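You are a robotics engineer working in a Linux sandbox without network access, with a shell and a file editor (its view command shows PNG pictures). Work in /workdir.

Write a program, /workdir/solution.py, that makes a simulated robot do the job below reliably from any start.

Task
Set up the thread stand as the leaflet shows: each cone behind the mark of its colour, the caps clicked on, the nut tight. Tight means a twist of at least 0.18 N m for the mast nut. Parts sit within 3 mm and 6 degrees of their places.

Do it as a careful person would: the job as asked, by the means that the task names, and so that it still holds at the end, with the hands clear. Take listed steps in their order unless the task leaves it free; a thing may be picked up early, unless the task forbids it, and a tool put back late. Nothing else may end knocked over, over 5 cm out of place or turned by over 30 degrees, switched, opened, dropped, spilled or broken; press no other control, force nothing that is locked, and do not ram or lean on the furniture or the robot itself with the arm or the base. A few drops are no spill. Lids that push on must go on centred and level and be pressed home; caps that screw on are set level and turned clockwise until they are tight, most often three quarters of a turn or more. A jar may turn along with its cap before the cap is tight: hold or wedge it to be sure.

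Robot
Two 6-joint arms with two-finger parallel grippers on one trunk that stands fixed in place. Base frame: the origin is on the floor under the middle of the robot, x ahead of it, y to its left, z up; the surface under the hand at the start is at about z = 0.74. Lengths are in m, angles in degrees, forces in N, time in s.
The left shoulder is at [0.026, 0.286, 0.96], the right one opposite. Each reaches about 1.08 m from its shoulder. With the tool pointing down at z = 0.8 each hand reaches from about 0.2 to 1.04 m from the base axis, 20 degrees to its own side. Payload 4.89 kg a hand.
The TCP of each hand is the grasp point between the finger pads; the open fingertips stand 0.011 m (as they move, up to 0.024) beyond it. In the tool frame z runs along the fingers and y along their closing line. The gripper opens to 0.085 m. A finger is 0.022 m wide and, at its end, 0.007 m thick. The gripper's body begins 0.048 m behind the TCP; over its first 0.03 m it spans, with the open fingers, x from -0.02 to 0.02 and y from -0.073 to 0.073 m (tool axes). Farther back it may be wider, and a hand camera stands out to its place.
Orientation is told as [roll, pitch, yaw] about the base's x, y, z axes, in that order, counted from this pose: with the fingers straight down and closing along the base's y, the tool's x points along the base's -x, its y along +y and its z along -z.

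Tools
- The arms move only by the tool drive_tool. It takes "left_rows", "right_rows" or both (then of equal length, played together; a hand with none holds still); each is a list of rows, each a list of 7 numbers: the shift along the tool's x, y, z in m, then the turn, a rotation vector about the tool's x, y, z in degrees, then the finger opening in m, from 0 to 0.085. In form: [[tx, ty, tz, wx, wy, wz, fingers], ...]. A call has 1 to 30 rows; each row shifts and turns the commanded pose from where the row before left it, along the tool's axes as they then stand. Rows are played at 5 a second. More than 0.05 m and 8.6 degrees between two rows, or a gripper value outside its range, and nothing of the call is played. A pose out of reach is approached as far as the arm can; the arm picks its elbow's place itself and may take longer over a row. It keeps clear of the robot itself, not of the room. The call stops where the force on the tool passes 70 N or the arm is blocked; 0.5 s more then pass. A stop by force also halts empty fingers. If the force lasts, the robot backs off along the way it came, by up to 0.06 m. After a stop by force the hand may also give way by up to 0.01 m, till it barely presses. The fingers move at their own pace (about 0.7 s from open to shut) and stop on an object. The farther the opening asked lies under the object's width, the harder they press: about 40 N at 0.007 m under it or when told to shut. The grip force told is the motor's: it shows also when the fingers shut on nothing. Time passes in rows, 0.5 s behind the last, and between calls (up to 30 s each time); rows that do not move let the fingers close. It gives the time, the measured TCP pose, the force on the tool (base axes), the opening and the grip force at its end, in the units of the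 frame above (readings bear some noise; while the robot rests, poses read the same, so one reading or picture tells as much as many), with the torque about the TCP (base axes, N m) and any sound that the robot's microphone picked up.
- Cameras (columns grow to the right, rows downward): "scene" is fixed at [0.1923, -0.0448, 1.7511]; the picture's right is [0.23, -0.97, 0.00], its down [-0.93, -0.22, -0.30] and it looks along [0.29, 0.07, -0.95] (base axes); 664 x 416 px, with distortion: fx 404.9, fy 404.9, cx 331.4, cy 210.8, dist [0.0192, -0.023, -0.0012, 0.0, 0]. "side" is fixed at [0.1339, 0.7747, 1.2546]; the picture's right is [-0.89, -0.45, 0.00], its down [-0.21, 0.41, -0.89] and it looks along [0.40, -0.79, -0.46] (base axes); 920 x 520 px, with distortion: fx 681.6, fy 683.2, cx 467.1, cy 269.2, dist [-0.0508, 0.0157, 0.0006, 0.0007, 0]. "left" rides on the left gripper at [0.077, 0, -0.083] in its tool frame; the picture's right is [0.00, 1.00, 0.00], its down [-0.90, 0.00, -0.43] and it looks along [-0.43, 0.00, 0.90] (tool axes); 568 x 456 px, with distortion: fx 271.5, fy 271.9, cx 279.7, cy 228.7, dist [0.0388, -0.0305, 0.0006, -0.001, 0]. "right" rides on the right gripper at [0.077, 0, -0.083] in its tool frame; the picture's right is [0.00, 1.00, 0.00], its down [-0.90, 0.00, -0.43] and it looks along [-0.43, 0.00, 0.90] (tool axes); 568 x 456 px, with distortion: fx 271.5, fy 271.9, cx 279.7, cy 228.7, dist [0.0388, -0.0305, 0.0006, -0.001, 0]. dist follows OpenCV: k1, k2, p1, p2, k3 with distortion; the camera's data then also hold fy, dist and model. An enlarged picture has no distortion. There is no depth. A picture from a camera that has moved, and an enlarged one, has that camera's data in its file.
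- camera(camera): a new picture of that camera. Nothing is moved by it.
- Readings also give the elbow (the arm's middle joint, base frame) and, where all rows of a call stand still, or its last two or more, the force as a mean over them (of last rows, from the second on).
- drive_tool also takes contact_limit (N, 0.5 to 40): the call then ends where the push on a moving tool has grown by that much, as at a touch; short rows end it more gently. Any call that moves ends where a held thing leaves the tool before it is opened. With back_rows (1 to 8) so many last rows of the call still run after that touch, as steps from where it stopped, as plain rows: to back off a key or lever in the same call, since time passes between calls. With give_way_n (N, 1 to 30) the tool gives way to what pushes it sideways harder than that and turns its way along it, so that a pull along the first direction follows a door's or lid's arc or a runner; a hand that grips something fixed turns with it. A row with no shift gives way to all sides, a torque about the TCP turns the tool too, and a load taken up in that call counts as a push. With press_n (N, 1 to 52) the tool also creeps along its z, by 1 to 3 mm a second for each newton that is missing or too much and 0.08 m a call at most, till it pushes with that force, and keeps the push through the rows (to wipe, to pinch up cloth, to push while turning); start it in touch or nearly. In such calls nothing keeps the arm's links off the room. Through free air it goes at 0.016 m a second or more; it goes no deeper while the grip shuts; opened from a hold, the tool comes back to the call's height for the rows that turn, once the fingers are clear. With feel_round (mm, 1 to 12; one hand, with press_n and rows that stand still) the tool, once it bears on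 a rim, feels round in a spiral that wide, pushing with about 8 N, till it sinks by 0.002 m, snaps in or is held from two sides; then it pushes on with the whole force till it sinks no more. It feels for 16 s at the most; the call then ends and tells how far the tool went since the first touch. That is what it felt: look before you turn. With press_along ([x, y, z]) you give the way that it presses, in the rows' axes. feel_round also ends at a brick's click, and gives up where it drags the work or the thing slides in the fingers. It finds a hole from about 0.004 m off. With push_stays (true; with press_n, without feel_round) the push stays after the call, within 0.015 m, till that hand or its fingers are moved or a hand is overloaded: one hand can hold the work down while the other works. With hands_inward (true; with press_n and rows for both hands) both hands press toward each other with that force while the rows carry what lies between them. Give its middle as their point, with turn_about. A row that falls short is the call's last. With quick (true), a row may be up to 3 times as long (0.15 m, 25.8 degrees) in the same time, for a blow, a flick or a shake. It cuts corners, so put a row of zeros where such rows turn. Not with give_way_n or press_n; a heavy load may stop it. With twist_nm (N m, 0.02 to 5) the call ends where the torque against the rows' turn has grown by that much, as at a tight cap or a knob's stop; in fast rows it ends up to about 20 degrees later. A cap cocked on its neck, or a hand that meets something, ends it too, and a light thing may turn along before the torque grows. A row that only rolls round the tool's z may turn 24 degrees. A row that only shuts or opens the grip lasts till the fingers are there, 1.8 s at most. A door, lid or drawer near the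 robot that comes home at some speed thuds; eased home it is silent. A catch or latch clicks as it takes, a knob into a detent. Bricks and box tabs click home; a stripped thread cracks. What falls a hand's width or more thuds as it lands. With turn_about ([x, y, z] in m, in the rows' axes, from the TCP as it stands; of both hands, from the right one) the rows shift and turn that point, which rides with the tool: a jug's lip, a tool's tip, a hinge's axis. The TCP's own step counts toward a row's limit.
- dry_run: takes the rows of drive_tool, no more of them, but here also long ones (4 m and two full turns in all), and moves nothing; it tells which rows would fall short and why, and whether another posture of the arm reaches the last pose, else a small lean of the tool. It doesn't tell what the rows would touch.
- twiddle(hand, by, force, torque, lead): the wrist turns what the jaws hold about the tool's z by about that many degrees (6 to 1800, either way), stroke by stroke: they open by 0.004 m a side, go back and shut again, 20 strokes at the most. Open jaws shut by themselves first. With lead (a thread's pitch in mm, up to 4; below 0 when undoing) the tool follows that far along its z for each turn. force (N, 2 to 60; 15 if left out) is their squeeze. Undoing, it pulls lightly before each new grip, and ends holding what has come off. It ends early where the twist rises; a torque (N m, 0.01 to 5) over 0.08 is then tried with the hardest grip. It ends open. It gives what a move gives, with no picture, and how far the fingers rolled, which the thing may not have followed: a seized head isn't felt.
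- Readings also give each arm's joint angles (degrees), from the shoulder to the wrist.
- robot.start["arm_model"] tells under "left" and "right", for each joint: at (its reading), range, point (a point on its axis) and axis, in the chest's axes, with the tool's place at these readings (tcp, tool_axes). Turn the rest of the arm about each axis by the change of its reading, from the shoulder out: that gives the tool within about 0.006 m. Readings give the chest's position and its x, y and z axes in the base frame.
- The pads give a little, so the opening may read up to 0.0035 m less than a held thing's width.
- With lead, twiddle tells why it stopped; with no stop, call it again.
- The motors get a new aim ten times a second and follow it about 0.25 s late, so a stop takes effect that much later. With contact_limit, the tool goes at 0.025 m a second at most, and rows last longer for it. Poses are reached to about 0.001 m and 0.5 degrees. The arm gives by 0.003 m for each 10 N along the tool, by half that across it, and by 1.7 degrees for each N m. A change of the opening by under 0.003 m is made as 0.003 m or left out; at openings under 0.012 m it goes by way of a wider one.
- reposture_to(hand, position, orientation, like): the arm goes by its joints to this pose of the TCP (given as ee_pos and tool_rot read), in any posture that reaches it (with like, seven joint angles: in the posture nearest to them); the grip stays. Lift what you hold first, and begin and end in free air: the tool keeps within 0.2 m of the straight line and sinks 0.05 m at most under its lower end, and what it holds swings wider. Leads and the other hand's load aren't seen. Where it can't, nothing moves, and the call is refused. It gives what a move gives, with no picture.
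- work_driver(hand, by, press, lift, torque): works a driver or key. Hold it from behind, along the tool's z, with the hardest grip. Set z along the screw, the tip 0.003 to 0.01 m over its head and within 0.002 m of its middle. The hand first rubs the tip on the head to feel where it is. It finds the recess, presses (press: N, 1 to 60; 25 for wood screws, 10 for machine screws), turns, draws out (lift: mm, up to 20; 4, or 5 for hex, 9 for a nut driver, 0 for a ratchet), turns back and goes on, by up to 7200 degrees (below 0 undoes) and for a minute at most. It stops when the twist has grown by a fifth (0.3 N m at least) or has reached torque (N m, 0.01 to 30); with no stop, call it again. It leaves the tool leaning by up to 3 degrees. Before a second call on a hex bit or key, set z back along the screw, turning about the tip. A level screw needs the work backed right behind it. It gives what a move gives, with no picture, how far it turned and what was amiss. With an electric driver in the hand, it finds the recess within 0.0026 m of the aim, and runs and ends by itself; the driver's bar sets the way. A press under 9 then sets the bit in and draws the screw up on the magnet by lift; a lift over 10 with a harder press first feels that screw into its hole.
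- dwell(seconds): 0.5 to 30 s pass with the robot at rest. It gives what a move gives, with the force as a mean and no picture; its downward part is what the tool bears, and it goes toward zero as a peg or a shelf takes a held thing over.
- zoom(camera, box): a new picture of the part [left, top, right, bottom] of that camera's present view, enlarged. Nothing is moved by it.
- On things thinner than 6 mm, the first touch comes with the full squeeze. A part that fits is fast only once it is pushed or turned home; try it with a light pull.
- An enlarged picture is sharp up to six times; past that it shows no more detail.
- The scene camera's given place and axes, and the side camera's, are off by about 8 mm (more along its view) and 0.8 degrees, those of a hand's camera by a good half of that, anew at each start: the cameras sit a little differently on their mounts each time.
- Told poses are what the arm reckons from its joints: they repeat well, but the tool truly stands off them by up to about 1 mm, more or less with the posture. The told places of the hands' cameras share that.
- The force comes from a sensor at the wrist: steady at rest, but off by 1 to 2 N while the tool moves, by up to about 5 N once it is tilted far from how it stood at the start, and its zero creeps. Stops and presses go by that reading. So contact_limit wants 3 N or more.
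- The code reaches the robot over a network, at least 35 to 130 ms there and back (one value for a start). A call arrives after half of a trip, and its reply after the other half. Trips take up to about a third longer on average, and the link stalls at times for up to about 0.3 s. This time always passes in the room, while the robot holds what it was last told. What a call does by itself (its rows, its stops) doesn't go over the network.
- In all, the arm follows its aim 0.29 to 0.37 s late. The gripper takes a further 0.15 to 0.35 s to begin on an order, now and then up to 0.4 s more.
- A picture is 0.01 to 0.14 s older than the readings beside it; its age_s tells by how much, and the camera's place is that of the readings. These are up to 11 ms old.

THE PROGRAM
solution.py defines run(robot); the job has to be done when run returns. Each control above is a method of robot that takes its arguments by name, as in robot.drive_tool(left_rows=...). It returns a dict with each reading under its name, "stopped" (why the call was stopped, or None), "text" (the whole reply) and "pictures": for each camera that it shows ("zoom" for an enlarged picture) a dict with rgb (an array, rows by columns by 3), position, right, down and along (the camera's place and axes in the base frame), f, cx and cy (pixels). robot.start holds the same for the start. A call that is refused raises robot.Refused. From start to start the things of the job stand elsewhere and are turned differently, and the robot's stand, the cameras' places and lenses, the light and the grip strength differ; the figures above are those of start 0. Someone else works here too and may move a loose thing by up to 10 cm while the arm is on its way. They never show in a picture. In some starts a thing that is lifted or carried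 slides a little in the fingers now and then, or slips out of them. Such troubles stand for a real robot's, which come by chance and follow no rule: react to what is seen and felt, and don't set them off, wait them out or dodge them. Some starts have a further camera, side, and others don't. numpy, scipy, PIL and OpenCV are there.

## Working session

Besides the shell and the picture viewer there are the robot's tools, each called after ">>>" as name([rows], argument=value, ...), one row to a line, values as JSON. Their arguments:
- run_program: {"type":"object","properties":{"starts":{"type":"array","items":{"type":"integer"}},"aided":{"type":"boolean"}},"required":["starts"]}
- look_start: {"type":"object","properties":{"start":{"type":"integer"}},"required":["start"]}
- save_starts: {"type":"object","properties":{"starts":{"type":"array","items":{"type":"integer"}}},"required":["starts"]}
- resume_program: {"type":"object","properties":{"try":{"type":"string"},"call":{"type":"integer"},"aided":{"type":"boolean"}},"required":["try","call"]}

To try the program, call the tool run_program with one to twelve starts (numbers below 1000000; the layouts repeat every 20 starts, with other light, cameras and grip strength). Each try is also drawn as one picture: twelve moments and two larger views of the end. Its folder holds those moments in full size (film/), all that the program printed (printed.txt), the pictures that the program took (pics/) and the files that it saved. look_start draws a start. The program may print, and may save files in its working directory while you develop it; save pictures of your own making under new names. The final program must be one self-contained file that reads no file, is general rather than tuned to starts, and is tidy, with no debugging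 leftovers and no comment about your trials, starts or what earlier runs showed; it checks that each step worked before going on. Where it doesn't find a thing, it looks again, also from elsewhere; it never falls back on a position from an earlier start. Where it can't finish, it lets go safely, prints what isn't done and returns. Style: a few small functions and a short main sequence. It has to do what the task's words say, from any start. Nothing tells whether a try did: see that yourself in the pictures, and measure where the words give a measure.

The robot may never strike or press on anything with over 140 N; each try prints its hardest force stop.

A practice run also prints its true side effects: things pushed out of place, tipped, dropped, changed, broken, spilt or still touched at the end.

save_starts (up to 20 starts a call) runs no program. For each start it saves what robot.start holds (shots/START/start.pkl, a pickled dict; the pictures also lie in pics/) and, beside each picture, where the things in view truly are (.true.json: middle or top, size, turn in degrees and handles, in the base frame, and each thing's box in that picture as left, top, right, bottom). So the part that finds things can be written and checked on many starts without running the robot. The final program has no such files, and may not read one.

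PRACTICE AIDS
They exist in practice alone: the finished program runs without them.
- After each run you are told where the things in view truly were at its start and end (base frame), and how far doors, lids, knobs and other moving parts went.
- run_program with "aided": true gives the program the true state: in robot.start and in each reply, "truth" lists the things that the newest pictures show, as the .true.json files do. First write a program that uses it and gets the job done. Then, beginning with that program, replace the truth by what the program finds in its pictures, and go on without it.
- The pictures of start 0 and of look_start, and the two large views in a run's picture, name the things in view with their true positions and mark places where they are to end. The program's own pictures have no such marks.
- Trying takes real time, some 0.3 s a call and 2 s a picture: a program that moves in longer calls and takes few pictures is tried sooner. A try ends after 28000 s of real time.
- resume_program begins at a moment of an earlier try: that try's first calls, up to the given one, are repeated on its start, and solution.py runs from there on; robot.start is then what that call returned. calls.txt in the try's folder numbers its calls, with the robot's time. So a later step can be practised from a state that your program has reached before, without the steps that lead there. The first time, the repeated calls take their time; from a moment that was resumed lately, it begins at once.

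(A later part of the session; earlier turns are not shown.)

>>> run_program(starts=[123,144,165,131,152,118], aided=true)

```text
start 123: the program ran to its end; ended at 928 s after 515 calls; force stops 0; side effects: none; picture: runs/050_start123/film.png
truly, at the start (base frame, m): thread stand base middle [0.597, -0.076, 0.801], turned -104.0 degrees; cone cushion middle [0.369, 0.223, 0.744], turned 46.0 degrees; cone holder middle [0.595, 0.224, 0.758], turned -73.0 degrees; thread cone middle [0.632, 0.156, 0.782], turned -80.0 degrees; cone cushion middle [0.463, 0.036, 0.744], turned -109.0 degrees; cone holder middle [0.481, 0.311, 0.758], turned -25.0 degrees; thread cone middle [0.48, 0.138, 0.782], turned -71.0 degrees; cone cushion middle [0.433, -0.125, 0.744], turned -32.0 degrees; cone holder middle [0.363, 0.109, 0.758], turned -94.0 degrees; thread cone middle [0.669, 0.241, 0.782], turned -26.0 degrees; cone cushion middle [0.388, -0.472, 0.744], turned -75.0 degrees; cone holder middle [0.57, 0.288, 0.758], turned 111.0 degrees; thread cone middle [0.498, 0.229, 0.782], turned -93.0 degrees; mast foot middle [0.58, -0.341, 0.795], turned -96.0 degrees; mast rod middle [0.574, -0.4, 0.802], turned -96.0 degrees; thread guide bar middle [0.319, -0.152, 0.745], turned -78.0 degrees
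truly, at the end (base frame, m): thread stand base middle [0.597, -0.076, 0.801], turned -103.0 degrees; cone cushion middle [0.616, -0.028, 0.758], turned -60.0 degrees; cone holder middle [0.633, 0.041, 0.781], turned -12.0 degrees; thread cone middle [0.632, 0.156, 0.782], turned -80.0 degrees; cone cushion middle [0.633, 0.041, 0.758], turned 154.0 degrees; cone holder middle [0.576, -0.197, 0.781], turned 95.0 degrees; thread cone middle [0.48, 0.138, 0.782], turned -71.0 degrees; cone cushion middle [0.592, -0.129, 0.758], turned 45.0 degrees; cone holder middle [0.617, -0.027, 0.781], turned 41.0 degrees; thread cone middle [0.669, 0.241, 0.782], turned -26.0 degrees; cone cushion middle [0.576, -0.196, 0.758], turned 1.0 degrees; cone holder middle [0.592, -0.128, 0.781], turned -48.0 degrees; thread cone middle [0.498, 0.229, 0.782], turned -93.0 degrees; mast foot middle [0.58, -0.341, 0.795], turned -96.0 degrees; mast rod middle [0.574, -0.4, 0.802], turned -96.0 degrees; thread guide bar middle [0.319, -0.152, 0.745], turned -78.0 degrees

start 144: the program ran to its end; ended at 798 s after 433 calls; force stops 0; side effects: none; picture: runs/050_start144/film.png
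truly, at the start (base frame, m): thread stand base middle [0.561, 0.061, 0.801], turned -92.0 degrees; cone cushion middle [0.451, 0.156, 0.744], turned 104.0 degrees; cone holder middle [0.789, 0.424, 0.758], turned -30.0 degrees; thread cone middle [0.667, 0.296, 0.782], turned -90.0 degrees; cone cushion middle [0.712, 0.21, 0.744], turned -164.0 degrees; cone holder middle [0.861, 0.309, 0.758], turned 88.0 degrees; thread cone middle [0.486, 0.271, 0.782], turned -85.0 degrees; cone cushion middle [0.461, -0.03, 0.744], turned -12.0 degrees; cone holder middle [0.659, 0.121, 0.758], turned 123.0 degrees; thread cone middle [0.659, 0.38, 0.782], turned -90.0 degrees; cone cushion middle [0.434, -0.314, 0.744], turned 137.0 degrees; cone holder middle [0.385, 0.461, 0.758], turned 54.0 degrees; thread cone middle [0.589, 0.301, 0.782], turned -1.0 degrees; mast foot middle [0.609, -0.153, 0.795], turned -90.0 degrees; mast rod middle [0.609, -0.213, 0.802], turned -90.0 degrees; thread guide bar middle [0.369, -0.071, 0.745], turned 87.0 degrees
truly, at the end (base frame, m): thread stand base middle [0.561, 0.061, 0.801], turned -92.0 degrees; cone cushion middle [0.571, 0.112, 0.758], turned 13.0 degrees; cone holder middle [0.573, 0.182, 0.781], turned 92.0 degrees; thread cone middle [0.667, 0.296, 0.782], turned -90.0 degrees; cone cushion middle [0.574, 0.183, 0.758], turned 119.0 degrees; cone holder middle [0.567, 0.009, 0.781], turned 68.0 degrees; thread cone middle [0.486, 0.271, 0.782], turned -85.0 degrees; cone cushion middle [0.568, 0.009, 0.758], turned 68.0 degrees; cone holder middle [0.571, 0.112, 0.781], turned -76.0 degrees; thread cone middle [0.659, 0.38, 0.782], turned -90.0 degrees; cone cushion middle [0.565, -0.062, 0.758], turned -140.0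 degrees; cone holder middle [0.565, -0.062, 0.781], turned 85.0 degrees; thread cone middle [0.589, 0.301, 0.782], turned -1.0 degrees; mast foot middle [0.609, -0.153, 0.795], turned -90.0 degrees; mast rod middle [0.609, -0.213, 0.802], turned -90.0 degrees; thread guide bar middle [0.369, -0.071, 0.745], turned 87.0 degrees

start 165: the program ran to its end; ended at 756 s after 406 calls; force stops 0; side effects: none; picture: runs/050_start165/film.png
truly, at the start (base frame, m): thread stand base middle [0.508, 0.04, 0.801], turned -90.0 degrees; cone cushion middle [0.642, 0.07, 0.744], turned 2.0 degrees; cone holder middle [0.352, 0.218, 0.758], turned -21.0 degrees; thread cone middle [0.624, 0.202, 0.782], turned -76.0 degrees; cone cushion middle [0.417, 0.134, 0.744], turned 91.0 degrees; cone holder middle [0.416, 0.029, 0.758], turned -149.0 degrees; thread cone middle [0.542, 0.254, 0.782], turned -92.0 degrees; cone cushion middle [0.629, -0.034, 0.744], turned -102.0 degrees; cone holder middle [0.396, 0.326, 0.758], turned -79.0 degrees; thread cone middle [0.651, 0.318, 0.782], turned -99.0 degrees; cone cushion middle [0.416, -0.089, 0.744], turned 100.0 degrees; cone holder middle [0.497, 0.439, 0.758], turned 5.0 degrees; thread cone middle [0.552, 0.333, 0.782], turned -90.0 degrees; mast foot middle [0.552, -0.188, 0.795], turned -89.0 degrees; mast rod middle [0.553, -0.248, 0.802], turned -89.0 degrees; thread guide bar middle [0.355, 0.034, 0.745], turned -90.0 degrees
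truly, at the end (base frame, m): thread stand base middle [0.508, 0.04, 0.801], turned -90.0 degrees; cone cushion middle [0.516, 0.092, 0.758], turned -87.0 degrees; cone holder middle [0.516, -0.012, 0.781], turned 156.0 degrees; thread cone middle [0.624, 0.202, 0.782], turned -76.0 degrees; cone cushion middle [0.516, 0.162, 0.758], turned 3.0 degrees; cone holder middle [0.516, 0.161, 0.781], turned 94.0 degrees; thread cone middle [0.542, 0.254, 0.782], turned -92.0 degrees; cone cushion middle [0.516, -0.012, 0.758], turned -24.0 degrees; cone holder middle [0.516, -0.082, 0.781], turned 131.0 degrees; thread cone middle [0.651, 0.318, 0.782], turned -99.0 degrees; cone cushion middle [0.516, -0.083, 0.758], turned -165.0 degrees; cone holder middle [0.516, 0.091, 0.781], turned -147.0 degrees; thread cone middle [0.552, 0.333, 0.782], turned -90.0 degrees; mast foot middle [0.552, -0.188, 0.795], turned -89.0 degrees; mast rod middle [0.553, -0.248, 0.802], turned -89.0 degrees; thread guide bar middle [0.355, 0.034, 0.745], turned -90.0 degrees

start 131: the program ran to its end; ended at 1453 s after 857 calls; force stops 0; side effects: none; picture: runs/050_start131/film.png
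truly, at the start (base frame, m): thread stand base middle [0.584, 0.003, 0.801], turned -89.0 degrees; cone cushion middle [0.453, -0.039, 0.744], turned -162.0 degrees; cone holder middle [0.375, 0.354, 0.758], turned -125.0 degrees; thread cone middle [0.671, 0.255, 0.782], turned -79.0 degrees; cone cushion middle [0.724, -0.128, 0.744], turned 140.0 degrees; cone holder middle [0.46, 0.335, 0.758], turned 30.0 degrees; thread cone middle [0.594, 0.26, 0.782], turned -88.0 degrees; cone cushion middle [0.693, 0.086, 0.744], turned -30.0 degrees; cone holder middle [0.454, 0.398, 0.758], turned -15.0 degrees; thread cone middle [0.725, 0.365, 0.782], turned -38.0 degrees; cone cushion middle [0.372, -0.204, 0.744], turned 162.0 degrees; cone holder middle [0.453, 0.211, 0.758], turned 36.0 degrees; thread cone middle [0.596, 0.34, 0.782], turned -95.0 degrees; mast foot middle [0.615, -0.255, 0.795], turned -83.0 degrees; mast rod middle [0.622, -0.314, 0.802], turned -83.0 degrees; thread guide bar middle [0.386, 0.105, 0.745], turned -89.0 degrees
truly, at the end (base frame, m): thread stand base middle [0.584, 0.003, 0.801], turned -89.0 degrees; cone cushion middle [0.593, -0.119, 0.758], turned -77.0 degrees; cone holder middle [0.592, -0.049, 0.781], turned 160.0 degrees; thread cone middle [0.671, 0.255, 0.782], turned -79.0 degrees; cone cushion middle [0.591, 0.055, 0.758], turned 45.0 degrees; cone holder middle [0.588, 0.034, 0.787], turned -72.0 degrees; thread cone middle [0.594, 0.26, 0.782], turned -88.0 degrees; cone cushion middle [0.59, 0.125, 0.758], turned -165.0 degrees; cone holder middle [0.591, 0.055, 0.823], turned -110.0 degrees; thread cone middle [0.725, 0.365, 0.782], turned -38.0 degrees; cone cushion middle [0.592, -0.049, 0.758],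 turned -101.0 degrees; cone holder middle [0.59, 0.125, 0.781], turned -81.0 degrees; thread cone middle [0.596, 0.34, 0.782], turned -95.0 degrees; mast foot middle [0.615, -0.255, 0.795], turned -83.0 degrees; mast rod middle [0.622, -0.314, 0.802], turned -83.0 degrees; thread guide bar middle [0.386, 0.105, 0.745], turned -89.0 degrees
holder not fitted; yellow cone not fitted; green cone not fitted; red cone not fitted; blue cone not fitted; cap not fit

start 152: the program ran to its end; ended at 868 s after 458 calls; force stops 0; side effects: none; picture: runs/050_start152/film.png
truly, at the start (base frame, m): thread stand base middle [0.699, -0.034, 0.801], turned 77.0 degrees; cone cushion middle [0.561, -0.152, 0.744], turned 50.0 degrees; cone holder middle [0.675, 0.387, 0.758], turned 3.0 degrees; thread cone middle [0.741, 0.19, 0.782], turned 5.0 degrees; cone cushion middle [0.452, 0.193, 0.744], turned 46.0 degrees; cone holder middle [0.43, 0.367, 0.758], turned -112.0 degrees; thread cone middle [0.578, 0.195, 0.782], turned -68.0 degrees; cone cushion middle [0.387, -0.165, 0.744], turned -41.0 degrees; cone holder middle [0.848, 0.221, 0.758], turned -31.0 degrees; thread cone middle [0.719, 0.274, 0.782], turned -106.0 degrees; cone cushion middle [0.559, -0.44, 0.744], turned -45.0 degrees; cone holder middle [0.421, 0.098, 0.758], turned 1.0 degrees; thread cone middle [0.602, 0.3, 0.782], turned -90.0 degrees; mast foot middle [0.66, -0.26, 0.795], turned -90.0 degrees; mast rod middle [0.66, -0.32, 0.802], turned -90.0 degrees; thread guide bar middle [0.488, -0.038, 0.745], turned -88.0 degrees
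truly, at the end (base frame, m): thread stand base middle [0.699, -0.034, 0.801], turned 77.0 degrees; cone cushion middle [0.703, 0.019, 0.758], turned -60.0 degrees; cone holder middle [0.703, 0.018, 0.781], turned -92.0 degrees; thread cone middle [0.741, 0.19, 0.782], turned 5.0 degrees; cone cushion middle [0.72, 0.086, 0.758], turned -59.0 degrees; cone holder middle [0.663, -0.15, 0.781], turned 125.0 degrees; thread cone middle [0.578, 0.195, 0.782], turned -68.0 degrees; cone cushion middle [0.679, -0.082, 0.758], turned 28.0 degrees; cone holder middle [0.679, -0.082, 0.781], turned 145.0 degrees; thread cone middle [0.719, 0.274, 0.782], turned -106.0 degrees; cone cushion middle [0.663, -0.15, 0.758], turned 32.0 degrees; cone holder middle [0.72, 0.086, 0.781], turned 84.0 degrees; thread cone middle [0.602, 0.3, 0.782], turned -90.0 degrees; mast foot middle [0.66, -0.26, 0.795], turned -90.0 degrees; mast rod middle [0.66, -0.32, 0.802], turned -90.0 degrees; thread guide bar middle [0.488, -0.038, 0.745], turned -88.0 degrees

start 118: the program ran to its end; ended at 921 s after 501 calls; force stops 0; side effects: none; picture: runs/050_start118/film.png
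truly, at the start (base frame, m): thread stand base middle [0.631, 0.063, 0.801], turned -91.0 degrees; cone cushion middle [0.533, 0.507, 0.744], turned 156.0 degrees; cone holder middle [0.516, 0.384, 0.758], turned 4.0 degrees; thread cone middle [0.761, 0.276, 0.782], turned -113.0 degrees; cone cushion middle [0.759, -0.013, 0.744], turned 42.0 degrees; cone holder middle [0.521, 0.273, 0.758], turned -110.0 degrees; thread cone middle [0.658, 0.272, 0.782], turned -84.0 degrees; cone cushion middle [0.756, 0.151, 0.744], turned -134.0 degrees; cone holder middle [0.539, -0.053, 0.758], turned 4.0 degrees; thread cone middle [0.798, 0.407, 0.782], turned 135.0 degrees; cone cushion middle [0.458, -0.149, 0.744], turned 173.0 degrees; cone holder middle [0.461, 0.443, 0.758], turned -179.0 degrees; thread cone middle [0.673, 0.371, 0.782], turned -96.0 degrees; mast foot middle [0.657, -0.169, 0.795], turned -93.0 degrees; mast rod middle [0.655, -0.229, 0.802], turned -93.0 degrees; thread guide bar middle [0.484, 0.039, 0.745], turned -88.0 degrees
truly, at the end (base frame, m): thread stand base middle [0.631, 0.063, 0.801], turned -91.0 degrees; cone cushion middle [0.64, 0.185, 0.758], turned 69.0 degrees; cone holder middle [0.64, 0.115, 0.781], turned 69.0 degrees; thread cone middle [0.761, 0.276, 0.782], turned -113.0 degrees; cone cushion middle [0.637, -0.059, 0.758], turned 139.0 degrees; cone holder middle [0.64, 0.185, 0.781], turned -47.0 degrees; thread cone middle [0.658, 0.272, 0.782], turned -84.0 degrees; cone cushion middle [0.64, 0.115, 0.758], turned 133.0 degrees; cone holder middle [0.637, -0.06, 0.781], turned 59.0 degrees; thread cone middle [0.798, 0.407, 0.782], turned 135.0 degrees; cone cushion middle [0.638, 0.01, 0.758], turned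 -108.0 degrees; cone holder middle [0.638, 0.011, 0.781], turned -89.0 degrees; thread cone middle [0.673, 0.371, 0.782], turned -96.0 degrees; mast foot middle [0.657, -0.169, 0.795], turned -93.0 degrees; mast rod middle [0.655, -0.229, 0.802], turned -93.0 degrees; thread guide bar middle [0.483, 0.039, 0.745], turned -88.0 degrees
```

```bash
cd /workdir; ls; ls runs | tail -20; wc -l dev/*.py; cat dev/build.sh
```

```text
dev
dev_bak1
dev_bak2
dev_bak3
dev_bak4
dev_bak5
dev_bak6
dev_bak7
final_candidate.py
pics
runs
shots
solution.py
start0
tmp
048_start107
048_start110
048_start114
048_start127
048_start133
048_start187
049_start101
049_start108
049_start118
049_start123
049_start131
049_start144
049_start152
049_start165
050_start118
050_start123
050_start131
050_start144
050_start152
050_start165
   196 dev/a_geom.py
   117 dev/b_parts.py
   499 dev/c_vision.py
   166 dev/d_arm.py
    31 dev/e1.py
    26 dev/e10.py
    34 dev/e2.py
    20 dev/e3.py
    15 dev/e4.py
    42 dev/e5.py
    23 dev/e6.py
    24 dev/e7.py
    13 dev/e8.py
    21 dev/e9.py
   256 dev/e_bench.py
   619 dev/f_job.py
    46 dev/lib0.py
    27 dev/off.py
    13 dev/off2.py
    43 dev/v0.py
   132 dev/z_debug.py
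  2363 total
#!/bin/bash
# build.sh final | build.sh [STOP_AT [RESUME]]
cd /workdir
cat dev/a_geom.py dev/b_parts.py dev/c_vision.py dev/d_arm.py dev/e_bench.py dev/f_job.py > solution.py
if [ "$1" != final ]; then
 echo "STOP_AT=${1:-99}; RESUME='$2'; KEEP=${KEEP:-1}; TRACE=[n for n in 'pick enter calibrate seated screw_down put_down find_stand search take'.split() if n in globals()]" >> solution.py
 cat dev/z_debug.py >> solution.py
fi
python3 -c "import ast;ast.parse(open('solution.py').read())" && wc -l solution.py
```

```bash
cd /workdir; cat dev/f_job.py
```

```text
# ---------------------------------------------------------------- taking parts up and putting them down

Grip = namedtuple("Grip", "yaw lean opening near tool room cost")
MARGIN, TIGHT = 6 * MM, 280
LEANS, LEAN_RANGE = (0, 20, -20, 55, -40), (-42, 57)


class Hemmed(Setback):
    """A neighbour stands in the hand's way."""

    def __init__(self, neighbour):
        super().__init__(f"a {neighbour.kind.name} is in the way")
        self.neighbour = neighbour


def hang(kind):
    """How far the underside of a part that is held the usual way lies below the TCP."""
    return kind.tips * MM + fingertip(kind.width * MM)


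def endwise(held):
    """Whether the jaws hold the part by its two ends."""
    return abs(held[1, 2]) > 0.7


def upright_lean(held):
    """The hand's lean at which the held part is upright."""
    return 180 if endwise(held) else np.degrees(np.arctan2(held[0, 2], -held[2, 2]))


def awkward(kind, held):
    """Whether a part that is held so needs a new grip before it can be fitted."""
    return abs(upright_lean(held)) > 15 or held[2, 3] < hang(kind) - 6 * MM


def standable(held):
    """Whether the wrist can turn the held part upright, or near enough for it to settle."""
    return LEAN_RANGE[0] - 22 < upright_lean(held) < LEAN_RANGE[1] + 22


def resting_lean(kind, held):
    """The hand's lean at which the held part would rest on the table: upright if it may be, else on its side."""
    if standable(held):
        return upright_lean(held)
    leans = [0] if endwise(held) else wrap(upright_lean(held) + np.array([-1, 1]) * kind.lying)
    return min(leans, key=lambda lean: abs(lean - np.mean(LEAN_RANGE)))


def grip_yaws(kind, pose, liked=0):
    """The hand's yaws at which the jaws close squarely on the part."""
    if kind.period:
        yaws = heading(pose, int(abs(pose[2, 1]) < 0.7)) + np.array([-90, 90])
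    elif 8 < tilt(pose) < 172:
        swings = np.arange(0, 360, 15)
        skew = np.abs(np.sin(np.radians(swings))) * np.sin(np.radians(tilt(pose)))
        yaws = heading(pose, 2) + swings[(skew < 0.15) | (swings % 90 == 0) & (kind in (HOLDER, CAP))]
    else:
        yaws = liked + np.arange(0, 360, 15)
    return [yaw for yaw in wrap(yaws) if abs(yaw) < MOST_YAW]


def tool_on(kind, pose, yaw, lean):
    """The tool's pose that grips the part, with the fingertips clear of the table and of the part's own flange."""
    tip = fingertip(kind.width * MM)
    pad = kind.tips + 5 if upright(pose) or tilt(pose) < 42 and kind.tips > 20 else kind.waist
    floor = pose[2, 3] + kind.tips * MM if upright(pose) else lowest(kind, pose) + 2 * MM
    spot = middle(kind) if endwise(inv(tool_pose(UP, yaw)) @ pose) else UP * pad * MM
    tool = tool_pose(carry(pose, spot), yaw, lean) @ frame([4 * MM * np.sign(lean), 0, 5 * MM - tip])
    return raised(tool, max(floor - carry(tool, [[-0.011, 0, tip], [0.011, 0, tip]])[:, 2].min(), 0))


def drawn_back(kind, pose, tool):
    """The tool drawn back along the fingers until the part lies in full view before them."""
    return tool @ frame(UP * (carry(inv(tool) @ pose, corners(kind.solids))[:, 2].min() - 0.04))


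def grip_options(arm, bench, kind, pose):
    """Each grip on the part, with the room that it takes and a cost for the further grips that it would need."""
    leans = LEANS[:3] if bench.in_order(pose) else LEANS
    for yaw, lean in itertools.product(grip_yaws(kind, pose, yaw_of(arm.pose)), leans):
        tool = tool_on(kind, pose, yaw, lean)
        held, near = inv(tool) @ pose, drawn_back(kind, pose, tool)
        width = kind.width * MM if upright(pose) else np.ptp(carry(held, corners(kind.solids))[:, 1])
        opening, rest = round(width + 2 * MARGIN, 3), resting_lean(kind, held)
        passes = int(awkward(kind, held)) + int(not standable(held))
        tries = sum(apart(tool, other) < 0.015 and angle_between(other, tool) < 25 for other in bench.grips)
        shortfall = abs(rest - np.clip(rest, *LEAN_RANGE))
        cost = 130 * passes + 250 * tries + 3 * shortfall + 0.3 * abs(lean) + 0.1 * abs(yaw)
        room = np.vstack([arm.bulk(tool, opening), arm.bulk(near, opening), carry(tool, gripper_skin(kind.width * MM))])
        if arm.overreach(tool)[0] < 0.03:
            yield Grip(yaw, lean, opening, near, tool, room, cost)


def attainable(arm, bench, near, tool):
    """Whether the arm can go to `near` and on to the tool's pose, with its wrist clear of the pins."""
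    pins = carry(bench.stand, skin(PINS))
    joints = [frame(joint) for pose in (near, tool) for joint in arm.wrist_joints(pose)[1:]]
    clear = all(distance(WRIST_JOINT, joint, pins).min() > 3 * MM for joint in joints)
    return clear and arm.reaches(*route(arm, bench, near), tool)


def choose_grip(arm, bench, part, kind, pose):
    """The grip within reach that has the most room and needs the fewest further grips."""
    grips = list(grip_options(arm, bench, kind, pose))
    rooms = [grip.room for grip in grips]
    options = zip(bench.crowding(rooms, part), bench.touching(rooms, part), grips) if grips else []
    for crowd, touch, grip in sorted(options, key=lambda one: one[0] + TIGHT * one[1] + one[2].cost):
        if attainable(arm, bench, grip.near, grip.tool):
            if crowd > TIGHT:
                blame_neighbour(bench, part, grip, crowd)
            if crowd < 3 * TIGHT or touch < 4:
                return grip
    raise Setback(f"the {arm.name} hand can't get at the {kind.name}")


def blame_neighbour(bench, part, grip, crowd):
    """Raises Hemmed if there is a loose part that takes much of the grip's room."""
    movable = [other for other in bench.loose if other is not part and other.kind not in (RACK, BAR)]
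    gains = [crowd - bench.crowding([grip.room], part, other)[0] for other in movable]
    if max(gains, default=0) > TIGHT / 2:
        raise Hemmed(movable[np.argmax(gains)])


def route(arm, bench, goal):
    """The way up over everything, across before the leaflet with the fingers down, and down to the goal."""
    plumb = [tool_pose(pose[:3, 3], yaw_of(pose)) for pose in (arm.pose, goal)]
    height = max(bench.top() + 0.02 + max(map(arm.hang, (arm.pose, *plumb, goal))), 0.93)
    start, *across, end = (raised(pose, max(height - pose[2, 3], 0)) for pose in (arm.pose, *plumb, goal))
    fronts = [shifted(pose, -bench.leaflet[:3, 0] * max((inv(bench.leaflet) @ pose)[0, 3], 0)) for pose in across]
    return [*map(arm.pulled_in, (start, *(fronts if apart(start, end) > 0.08 else []), end)), goal]


def travel(arm, bench, goal):
    arm.move(*route(arm, bench, arm.pulled_in(goal)))


def candidates(bench, kind):
    return [part for part in bench.loose if part.kind is kind or part.kind is RACK and kind in (FOOT, ROD)]


def stances(bench, view, part):
    """How a part may stand or lie, given the find: the mast's parts stand in the rack."""
    if part.kind is RACK:
        return [part.pose @ frame([side * RACK_HOLE * MM, 0, RACK_FLOOR * MM]) for side in (-1, 1)]
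    strays = [pose for likely in bench.strays(view) for _, pose in likely] if part.kind is bench.stray else []
    return [part.pose] + [pose for pose in strays if apart(hub(part.kind, pose), centre(part)) < 0.025]


def fit_standing(view, kind, guess, doubt, others, lean):
    spreads = [(slack, slack, 0.7, lean, lean, slack if kind.period else 0.01) for slack in (doubt, doubt / 3)]
    return max((fit(view, kind, guess, spread, others)[::-1] for spread in spreads), key=lambda found: found[0])


def fit_lying(view, kind, pose, doubt, others):
    for slack in (doubt, 1.5):
        spread = slack, slack, 1, slack / 2, slack / 2, slack
        pose, share = fit(view, kind, pose, spread, others, frame(hub(kind, pose)[:3, 3]))
    return share - 0.03, pose


def fit_propped(view, kind, pose, doubt, others):
    """For a part that may rest on other things, so that its distance is in doubt too."""
    for slack in (doubt, doubt / 2, 1):
        place = hub(kind, pose)[:3, 3]
        facing = frame(place, np.degrees(np.cross(UP, unit(view.eye - place))))
        pose, share = fit(view, kind, pose, slack * np.array([1, 1, 2.5, 1.2, 1.2, 1]), others, facing)
    return share - 0.12, pose


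def measure(arm, bench, part, kind, guesses, doubt):
    """The poses that the part may have by an enlarged picture, the likeliest first."""
    view = arm.zoom(np.vstack([carry(pose, corners(kind.solids)) for pose in guesses]))
    others, lean = ([(RACK.solids, part.pose)], 0.3) if part.kind is RACK else (bench.stand_near(part.pose), 0.1)
    finds = [fit_standing(view, kind, pose, doubt, others, lean) if upright(pose) else
             fit_lying(view, kind, pose, doubt, others) for pose in guesses]
    if part.kind is bench.stray and max(share for share, _ in finds) < 0.85:
        finds += [fit_propped(view, kind, pose, doubt, others) for pose in guesses]
    finds = distinct([(share * min(1, 2 * exposed(view, kind, pose, others)), pose) for share, pose in finds], 5)
    if finds[0][0] < 0.5:
        bench.forget(part)
        raise Setback(f"no {kind.name} where it seemed to be")
    return [pose for share, pose in finds if share > finds[0][0] - 0.2]


def centred(kind, held):
    """A part's pose in the tool frame once the jaws have centred it and lined it up with them."""
    if endwise(held):
        return frame(hub(kind, held)[:3, 3] * (1, 0, 1), (-90 * np.sign(held[1, 2]), 0, 0)) @ frame(-middle(kind))
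    spin = 90 if kind.period and abs(held[1, 0]) > 0.7 else 0
    return frame(held[:3, 3] * (1, 0, 1), (0, -upright_lean(held), 0)) @ DOWN @ frame(turn=UP * spin)


def inspect(arm, bench, known, kind):
    """Looks down on the part and gives it as it is now, with its likely poses."""
    arm.opening, bench.stray = WIDE_OPEN, bench.stray if bench.in_order(known.pose) else kind
    above = [*centre(known)[:2, 3], max(0.93, bench.top() + 0.05)]
    travel(arm, bench, tool_pose(above, min(grip_yaws(kind, known.pose), key=abs)))
    view = arm.look()
    bench.observe(view)
    seen = [other for other in bench.loose if other.kind is known.kind and apart(centre(other), centre(known)) < 0.05]
    if not seen:
        raise Setback(f"the {kind.name} has been moved")
    part = max(seen, key=lambda other: other.score - other.doubt - 5 * apart(centre(other), centre(known)))
    poses = measure(arm, bench, part, kind, stances(bench, view, part), 5)
    return part if part.kind is RACK else bench.pin_down(part._replace(pose=poses[0]), part, known), poses


def topple(arm, bench, part):
    """Takes a flat part that stands on its edge, leans it toward the side with more room and lets it lie down."""
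    foot, thickness = frame([*centre(part)[:2, 3], bench.table]), 2 * middle(part.kind)[2]
    height = part.kind.width * MM + fingertip(thickness) - 0.007
    tool = foot @ tool_pose(UP * height, wrap(heading(part.pose, 2) + 90, 180))
    leanings = [raised(foot @ frame(turn=angle * tool[:3, 0]) @ inv(foot) @ tool, 0.012) for angle in (-42, 42)]
    crowding = bench.crowding([arm.bulk(leaning, thickness) for leaning in leanings], part)
    leaning = leanings[np.argmin(crowding + [10000 * max(arm.overreach(leaning)[0], 0) for leaning in leanings])]
    arm.opening = thickness + 2 * MARGIN
    travel(arm, bench, raised(tool, 0.025))
    if arm.reaches(tool, leaning) and not arm.feel_to(tool, 5):
        arm.fingers(0)
        arm.move(raised(tool, 0.012))
        arm.feel_to(leaning, 6)
        arm.lower(0.012, 4)
        arm.fingers(thickness + 0.004)
        arm.move(arm.pose @ frame(UP * -0.04))
        arm.move(tool_pose(arm.pose[:3, 3] + UP * 0.03, yaw_of(tool)))
    bench.forget(part)
    raise Setback(f"the {part.kind.name} stood on its edge")


def approach(arm, bench, part, kind, poses):
    """Brings the open fingers before the part; gives the grip and the part's pose as seen from there."""
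    for _ in range(3):
        if kind is BAR and 60 < tilt(poses[0]) < 120:
            topple(arm, bench, bench.pin_down(part._replace(pose=poses[0]), part))
        grip = choose_grip(arm, bench, part, kind, poses[0])
        arm.opening = grip.opening
        arm.move(*route(arm, bench, grip.near))
        planned, poses = poses[0], measure(arm, bench, part, kind, poses, 2)
        if planned[:3, 2] @ poses[0][:3, 2] > 0.9:
            return grip, poses[0]
    raise Setback(f"it is not clear how the {kind.name} lies")


def pick(arm, bench, part, kind):
    """Looks at the part from above, then from near, and grips it."""
    part, poses = inspect(arm, bench, part, kind)
    grip, pose = approach(arm, bench, part, kind, poses)
    swing = min(wrap(np.array(grip_yaws(kind, pose, grip.yaw)) - grip.yaw, 180), key=abs)
    tool = tool_on(kind, pose, grip.yaw + swing, grip.lean)
    bench.grips.append(tool)
    arm.move(drawn_back(kind, pose, tool) @ frame(UP * 0.01))
    if arm.feel_to(tool, 5):
        raise Setback(f"the fingers met something on the way to the {kind.name}")
    arm.fingers((kind.width - kind.squeeze) * MM)
    if not (kind.width - min(kind.squeeze - 1.5, 9)) * MM < arm.gap < grip.opening - 1.5 * MARGIN:
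        arm.fingers(grip.opening)
        raise Setback(f"the fingers missed the {kind.name}")
    if part.kind is not RACK:
        bench.forget(part)
    arm.kind, arm.held = kind, centred(kind, inv(arm.pose) @ pose)


def sight_held(arm):
    """Measures how the part sits in the fingers, as it may have slid, and tells whether it was seen well."""
    kind, guess = arm.kind, arm.pose @ arm.held
    view = arm.zoom(carry(guess, np.clip(corners(kind.solids), -0.065, (0.065, 0.065, 1))))
    squash = np.diag([1, (arm.gap / MM + 0.5) / CUSHION.width if kind is CUSHION else 1, 1, 1])
    pads, best = arm.pose @ frame(UP * (fingertip(arm.gap) - 8 * MM)), 0
    for spread in ((0.5, 0.3, 0.6, 0.3, 0.6, 0.3), (2, 0.3, 3, 0.5, 4, 0.3), (4, 0.5, 6, 1, 10, 0.3)):
        pose, share = fit(view, kind, guess @ squash, spread, pivot=pads)
        if share > best + 0.08:
            arm.held, best = inv(arm.pose) @ pose @ inv(squash), share
    return best > 0.45


def let_go(arm, bench):
    width, arm.kind, arm.held = max(arm.kind.width * MM, arm.gap), None, None
    arm.fingers(width + 2 * MARGIN)
    arm.rise(max(bench.top(), arm.pose[2, 3] - 0.01) + 0.06)


def landing(arm, place, yaw):
    """The tool's pose that stands the held part on the place, or lays it there if the wrist can't turn it upright."""
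    tool = tool_pose(place, yaw, np.clip(resting_lean(arm.kind, arm.held), *LEAN_RANGE))
    part, tips = tool @ arm.held, carry(tool, [[x, 0, fingertip(arm.gap)] for x in (-0.011, 0.011)])
    return shifted(tool, place - [*hub(arm.kind, part)[:2, 3], min(lowest(arm.kind, part), *tips[:, 2])])


def choose_place(arm, bench, users):
    """The roomiest (place, yaw) for the held part that the arms `users` reach."""
    options = list(itertools.product(bench.free_places(users), (-105, -90, -75, 75, 90, 105)))
    tools = [landing(arm, *option) for option in options]
    load = carry(arm.held, skin(arm.kind.solids))
    rooms = [np.vstack([arm.bulk(tool, WIDE_OPEN), carry(tool, load)]) for tool in tools]
    costs = bench.crowding(rooms) + TIGHT * bench.touching(rooms)
    strain = np.array([max(arm.overreach(raised(tool, rise))[0] for rise in (0, 0.2)) for tool in tools])
    for i in np.argsort(costs + 2 * np.arange(len(costs)) + 10000 * np.maximum(strain + 0.06, 0)):
        if attainable(arm, bench, raised(tools[i], 0.05), tools[i]):
            return options[i]
    raise Setback(f"there is no place for the {arm.kind.name}")


def put_down(arm, bench, users):
    """Sets the held part down for the arms `users` to take again; a place where that fails is given up."""
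    place, yaw = choose_place(arm, bench, users)
    all_places, bench.places = bench.places, bench.places[np.linalg.norm(bench.places - place, axis=1) > 0.05]
    bench.fitter, bench.misses = None, 0
    arm.rise(arm.pose[2, 3] + 0.03)
    arm.move(*route(arm, bench, raised(landing(arm, place, yaw), 0.05)))
    seen = sight_held(arm)
    tool = landing(arm, place, yaw)
    arm.move(raised(tool, 0.025))
    arm.feel_to(raised(tool, -0.007), 4)
    if seen and arm.pose[2, 3] > tool[2, 3] + 0.006:
        raise Setback(f"something lies under the {arm.kind.name}")
    bench.places = all_places
    bench.loose.append(Part(arm.kind, settled(arm.kind, arm.pose @ arm.held, bench.table), 1.5, 1.5))
    let_go(arm, bench)


def settled(kind, pose, floor):
    """How a part comes to rest that is let go on the table."""
    return frame([*pose[:2, 3], floor], UP * heading(pose)) if tilt(pose) < 30 else stood(kind, pose, floor)


# ---------------------------------------------------------------- fitting parts

# seat: the part's place in the stand's frame; mate: what it goes onto or into; entry: how far above the seat the two
# first meet.
Step = namedtuple("Step", "number kind seat mate entry")
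NUT_LEAD, NUT_TWIST, STROKE_YAW, MAST_PLAY = 1 * MM, 0.25, 112, 9


def steps(colours):
    """The leaflet's steps in their order."""
    layers = [([CUSHION] * 4, 14), ([HOLDER] * 4, 23), ([CONES[colour] for colour in colours], 23), ([CAP] * 4, 109)]
    on_pins = [(kind, x, z, PIN_END, PIN_TOP) for kinds, z in layers for kind, x in zip(kinds, PIN_X)]
    mast = [(FOOT, 0, 14, SOCKET, SOCKET_TOP), (ROD, 0, 94, FOOT_HEAD, 116),
            (BAR, 0, 188, SPIGOT, 197), (NUT, 0, 198, STUD, 210)]
    return [Step(number, kind, frame(MM * np.array([x, PIN_Y, z])), mate, (mate_top - z) * MM)
            for number, (kind, x, z, mate, mate_top) in enumerate(on_pins + mast)]


def tool_for(arm, seat, yaw):
    """The tool's pose that puts the held part upright on the seat."""
    spin = heading(seat) + 180 * round(wrap(yaw - heading(seat)) / 180) if arm.kind.period else yaw
    return frame(seat[:3, 3], UP * spin) @ inv(arm.held)


def free_way(arm, step):
    """How far down its mate the part can be led before the pin would reach the palm."""
    return min(step.entry, arm.held[2, 3] + PALM - 0.004)


def fitting_yaw(arm, bench, step):
    """The hand's yaw with the most room on the stand, with the camera outward if it may be."""
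    end = raised(bench.stand @ step.seat, step.entry - free_way(arm, step))
    inward = wrap(heading(bench.stand) + (180 if step.seat[0, 3] > 0 else 0))
    yaws = np.array(grip_yaws(arm.kind, end, inward))
    hand = gripper_skin(arm.kind.width * MM + 2 * MARGIN)
    costs = bench.crowding([carry(tool_for(arm, end, yaw), hand[np.hypot(*hand[:, :2].T) > 0.014]) for yaw in yaws])
    return yaws[np.argmin(costs + 0.1 * np.abs(yaws - inward))]


def look_beside(arm, bench, step, yaw):
    """Brings the held part beside its mate, clear of the camera's sight, and gives a wide picture from there."""
    seat = bench.stand @ step.seat
    beside = raised(tool_for(arm, seat, yaw), bench.top() + 0.015 - seat[2, 3]) @ frame([-0.035, 0, 0])
    travel(arm, bench, shifted(beside, -0.075 * bench.stand[:3, 1] * (arm.kind is BAR)))
    return arm.look()


def sight_mate(arm, bench, step, yaw):
    """Measures the stand, the held part and its mate's top."""
    view = look_beside(arm, bench, step, yaw)
    if stand_gone(view, bench.stand) or not bench.sight_stand(view, bench.stand, 0.6):
        find_stand(arm, bench)
        bench.sight_stand(look_beside(arm, bench, step, yaw), bench.stand, 0.6)
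    sight_held(arm)
    if awkward(arm.kind, arm.held):
        raise Setback(f"the {arm.kind.name} has turned in the fingers")
    top = raised(bench.stand @ step.seat, step.entry)
    view = arm.zoom(carry(top, corners([Box(30, 30, -25, 15)])))
    fixed = step.mate in (PIN_END, SOCKET)
    spread = (0.7, 0.7, 0.4, 0.05, 0.05, 0.05) if fixed else (1.5, 1.5, 0.7, 0.7, 0.7, 2)
    measured, share = fit(view, step.mate, top, spread, (bench.on_stand() if fixed else []) + arm.load())
    return measured if share > 0.5 else top


def sink(arm, over, way, touch):
    """Feels down to `way` below the pose `over`, and gives how far below it the tool got."""
    arm.lower(arm.pose[2, 3] - over[2, 3] + way, touch)
    return over[2, 3] - arm.pose[2, 3]


def enter(arm, bench, step):
    """Leads the held part onto its mate, and gives the tool's height at which it is home."""
    yaw = fitting_yaw(arm, bench, step)
    top = sight_mate(arm, bench, step, yaw)
    over, way = tool_for(arm, top, yaw), free_way(arm, step)
    arm.move(raised(over, arm.pose[2, 3] - over[2, 3]), raised(over, 0.016))
    arm.move(shifted(arm.pose, top[:3, 3] + UP * 0.004 - carry(arm.pose, arm.held[:3, 3])))
    touch, least = (4, 0.0025) if arm.kind is NUT else (12, min(0.4 * step.entry, 0.01))
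    bench.fitter = arm
    depth = sink(arm, over, way, touch)
    if depth < least and bench.misses:
        arm.press(9, feel_round=4)
        depth = sink(arm, over, way, touch)
    if depth < least:
        bench.misses += 1
        raise Setback(f"the {arm.kind.name} missed the {step.mate.name}")
    if arm.kind is NUT and depth > way - MM:
        arm.held = hub(NUT, arm.held) @ frame(turn=(0, 180, 0)) @ frame(-middle(NUT))
        raise Setback("the nut meets no thread, so it must be upside down")
    return over[2, 3] - step.entry


def click_on(arm):
    """Presses the cap until it is heard to snap on, and tells whether it did."""
    for rows in (6, 15, 30):
        if not arm.clicked:
            arm.press(52, rows)
    return arm.clicked


def push_home(arm, home):
    for force in (15, 30, 50):
        arm.press(force)
        if arm.pose[2, 3] < home + 0.001:
            return
    raise Setback(f"the {arm.kind.name} does not go home")


def steady_bar(helper, bar):
    """Straddles one end of the guide bar, leaning outward, so that it stays parallel to the base."""
    yaw = min(grip_yaws(BAR, bar), key=lambda yaw: helper.side * yaw)
    fork = tool_pose(carry(bar, [0, 0, 0.005]), yaw) @ frame([0.12, 0, 0], (0, -50, 0)) @ frame([0, 0, -0.01])
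    helper.opening = 0.06
    helper.move(raised(fork @ frame([0, 0, -0.06]), 0.06), fork @ frame([0, 0, -0.04]), fork)
    helper.fingers(BAR.width * MM + 0.002)


def tighten(arm, slack):
    """Turns the gripped nut in small steps and tells whether the twist rose for good over the idle reading `slack`."""
    twists = []
    for _ in range(26):
        arm.roll(8)
        twists.append(arm.twist() - slack)
        if twists[-1] > 1.5 * NUT_TWIST or min(twists[-2:]) > NUT_TWIST and len(twists) > 1:
            return True
    return np.median(twists[-6:]) > 0.85 * NUT_TWIST


def run_down(arm, bench, grip):
    """Turns the nut stroke by stroke until it is snug, then tight, and tells whether it got so."""
    snug = False
    for _ in range(24):
        arm.fingers(NUT.width * MM + 1.5 * MARGIN)
        arm.roll(yaw_of(arm.pose) - STROKE_YAW)
        arm.move(tool_pose(grip, STROKE_YAW))
        slack = arm.twist()
        arm.fingers(0)
        if arm.gap < NUT.width * MM - 0.003:
            bench.fitter = None
            raise Setback("the nut is not on the stud")
        if snug and tighten(arm, slack):
            return True
        snug = arm.roll(yaw_of(arm.pose) + STROKE_YAW, NUT_LEAD, twist_nm=0.1)
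    return False


def screw_down(arm, helper, bench, step):
    """Screws the nut on while the other hand steadies the bar."""
    grip = carry(bench.stand @ step.seat, UP * hang(NUT))
    arm.move(tool_pose(grip + UP * 0.04, yaw_of(arm.pose)))
    try:
        steady_bar(helper, turned(bench.stand @ bench.fitted[step.number - 1][1], UP * MAST_PLAY / 4))
        if not run_down(arm, bench, grip):
            bench.doubtful.append("the nut did not get tight")
    finally:
        arm.fingers(NUT.width * MM + 2 * MARGIN)
        helper.fingers(0.06)
        helper.move(helper.pose @ frame([0, 0, -0.05]))
        park(helper)
        arm.rise(grip[2] + 0.05)


def seated(arm, bench, step):
    """Whether the part is seen in its place, from the hand's side or else from another."""
    seat, spread = bench.stand @ step.seat, (1.5, 1.5, 2, 1, 1, 1.5 if step.kind.period else 0.01)
    for swing in (0, 40, -80):
        if swing:
            arm.move(tool_pose(arm.pose[:3, 3], yaw_of(arm.pose) - swing * np.sign(yaw_of(arm.pose))))
        view = arm.zoom(carry(seat, corners(step.kind.solids)))
        pose, share = fit(view, step.kind, seat, spread, bench.on_stand())
        if share > 0.5 and np.linalg.norm(pose[:3, 3] - seat[:3, 3]) < 0.0035 and angle_between(seat, pose) < 6:
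            return True
    return False


# ---------------------------------------------------------------- the job

def partner(arms, arm):
    return arms[arm is arms[0]]


def over_seat(bench, step):
    return tool_pose(carry(bench.stand @ step.seat, UP * (step.entry + hang(step.kind) + 0.01)))


def take(arms, bench, step):
    """The arm best placed for it takes up the likeliest part, tumbled ones first, or else what stands in its way."""
    def effort(part, arm):
        to_part = arm.overreach(tool_pose(centre(part)[:3, 3] + UP * 0.1))[0]
        to_seat = arm.overreach(over_seat(bench, step))[0]
        tries = sum(other is arm and apart(place, centre(part)) < 0.03 for other, place in bench.visits)
        way = 0.02 * (apart(part.pose, bench.stand @ step.seat) - arm.side * part.pose[1, 3])
        emptied = (part.kind is RACK) * (bool(bench.grips) - len(bench.visits) / 2)
        urgency = 0.4 * bench.over_slab(centre(part)[:3, 3]) - 0.2 * bench.in_order(part.pose)
        return (30 * max(to_part, 0) + 0.5 * (to_seat > 0) + max(to_part, to_seat, -0.1) + way
                + 0.3 * (tries + emptied) - urgency - part.score)

    if not candidates(bench, step.kind):
        raise Setback(f"no {step.kind.name} was found")
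    part, arm = min(itertools.product(candidates(bench, step.kind), arms), key=lambda pair: effort(*pair))
    bench.visits.append((arm, centre(part)))
    park(partner(arms, arm))
    try:
        pick(arm, bench, part, step.kind)
    except Hemmed as hemmed:
        pick(arm, bench, hemmed.neighbour, hemmed.neighbour.kind)
    return arm


def fetch(arms, bench, step):
    """The arm that holds the step's part ready; by way of the table it is stood up, or passed to the other hand."""
    for _ in range(6):
        arm = next((arm for arm in arms if arm.kind), None) or take(arms, bench, step)
        mine, other = (hand.overreach(over_seat(bench, step))[0] for hand in (arm, partner(arms, arm)))
        if arm.kind is not step.kind or mine > max(other, 0):
            put_down(arm, bench, arms)
        elif awkward(arm.kind, arm.held) or bench.misses > 2:
            put_down(arm, bench, [arm])
        else:
            return arm
    raise Setback(f"no good grip on the {step.kind.name} was had")


def install(arm, bench, step):
    """Puts the held part on its mate, presses it home where it is a push fit, and lets go."""
    arm.clicked = False
    home = enter(arm, bench, step)
    if step.kind is CAP and not click_on(arm):
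        bench.doubtful.append("a cap was not heard to click")
    if step.kind in (FOOT, ROD, BAR):
        push_home(arm, home)
    let_go(arm, bench)


def confirm(arms, bench, step):
    """Counts the step as done, unless its part is not in its place but lies about."""
    in_place = seated(bench.fitter, bench, step)
    bench.fitted[step.number:] = [(step.kind, step.seat)]
    if not in_place:
        search(arms, bench, step.kind)
        needed = sum(later.kind is step.kind for later in steps(bench.colours)[step.number + 1:])
        if sum(part.kind is step.kind and part.score > 0.65 for part in bench.loose) > needed:
            bench.fitted, bench.fitter = bench.fitted[:-1], None
            raise Setback(f"the {step.kind.name} is not in its place")
        bench.doubtful.append(f"a {step.kind.name} was not seen to sit right")


def assemble(arms, bench, step, attempt):
    """One step of the leaflet, or what is left of it after a setback."""
    holding = any(arm.kind for arm in arms)
    if attempt == 0:
        bench.begin_step()
    elif not holding and not bench.fitter:
        search(arms, bench, step.kind)
    if holding or not bench.fitter:
        install(fetch(arms, bench, step), bench, step)
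    if step.kind is NUT:
        screw_down(bench.fitter, partner(arms, bench.fitter), bench, step)
    confirm(arms, bench, step)


def persist(arms, bench, action, *arguments):
    """Repeats the action after setbacks, with the hands drawn up first."""
    for attempt in range(14):
        try:
            for arm in arms if attempt else []:
                arm.rise(bench.top() + 0.025 + arm.hang(arm.pose))
                if attempt % 3 == 0:
                    park(arm)
            return action(arms, bench, *arguments, attempt)
        except (Setback, arms[0].robot.Refused, ValueError, cv2.error) as setback:
            print("Setback:", setback)
    raise Setback("too many setbacks")


def withdraw(arms, bench, attempt):
    for arm in arms:
        if arm.kind:
            put_down(arm, bench, [arm])
        park(arm)


def run(robot):
    arms, bench = [Arm(robot, "left", 1), Arm(robot, "right", -1)], Bench()
    with contextlib.suppress(Setback):
        persist(arms, bench, get_bearings)
        for step in steps(bench.colours):
            persist(arms, bench, assemble, step)
    with contextlib.suppress(Setback):
        persist(arms, bench, withdraw)
    undone = [f"{step.kind.name} not fitted" for step in steps(bench.colours or THREAD_COLOURS)[len(bench.fitted):]]
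    print("; ".join(undone + bench.doubtful) or "The thread stand is set up.")
```

```bash
cd /workdir; grep -c "leant on" runs/050*/log.txt; ls runs/050_start131
```

```text
runs/050_start118/log.txt:0
runs/050_start123/log.txt:0
runs/050_start131/log.txt:0
runs/050_start144/log.txt:0
runs/050_start152/log.txt:0
runs/050_start165/log.txt:0
calls.txt
f052cus.jpg
f055cus.jpg
f060sta.jpg
f061cus.jpg
f062pin.jpg
f069sta.jpg
f070cus.jpg
f071pin.jpg
f077cus.jpg
f082cus.jpg
f085cus.jpg
f090sta.jpg
f091cus.jpg
f092pin.jpg
f098cus.jpg
f101cus.jpg
f104cus.jpg
f109sta.jpg
f110cus.jpg
f111pin.jpg
f117cus.jpg
f120cus.jpg
f123cus.jpg
f128sta.jpg
f129cus.jpg
f130pin.jpg
f136cus.jpg
f141hol.jpg
f144hol.jpg
f180hol.jpg
f183hol.jpg
f188sta.jpg
f189hol.jpg
f190pin.jpg
f196hol.jpg
f199hol.jpg
f203hol.jpg
f239hol.jpg
f242hol.jpg
f279hol.jpg
f282hol.jpg
f287sta.jpg
f288hol.jpg
f289pin.jpg
f295hol.jpg
f297hol.jpg
f299hol.jpg
f329hol.jpg
f332hol.jpg
f369hol.jpg
f372hol.jpg
f379hol.jpg
f387hol.jpg
f397hol.jpg
f405hol.jpg
f413hol.jpg
f425hol.jpg
f462hol.jpg
f466hol.jpg
f469hol.jpg
f474sta.jpg
f475hol.jpg
f476pin.jpg
f482hol.jpg
f485hol.jpg
f517hol.jpg
f736hol.jpg
f740hol.jpg
f776hol.jpg
film
film.png
log.txt
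pics
printed.txt
solution.py
state00.pkl
state00_1.pkl
state01.pkl
state02.pkl
state03.pkl
state04.pkl
state04_1.pkl
state05.pkl
state05_1.pkl
state05_2.pkl
state06.pkl
state06_1.pkl
state06_2.pkl
state06_3.pkl
state06_4.pkl
state06_5.pkl
state06_6.pkl
state06_8.pkl
state07.pkl
state07_1.pkl
state07_10.pkl
state07_11.pkl
state07_12.pkl
state07_13.pkl
state07_2.pkl
state07_3.pkl
state07_4.pkl
state07_5.pkl
state07_6.pkl
state07_7.pkl
state07_8.pkl
state07_9.pkl
```

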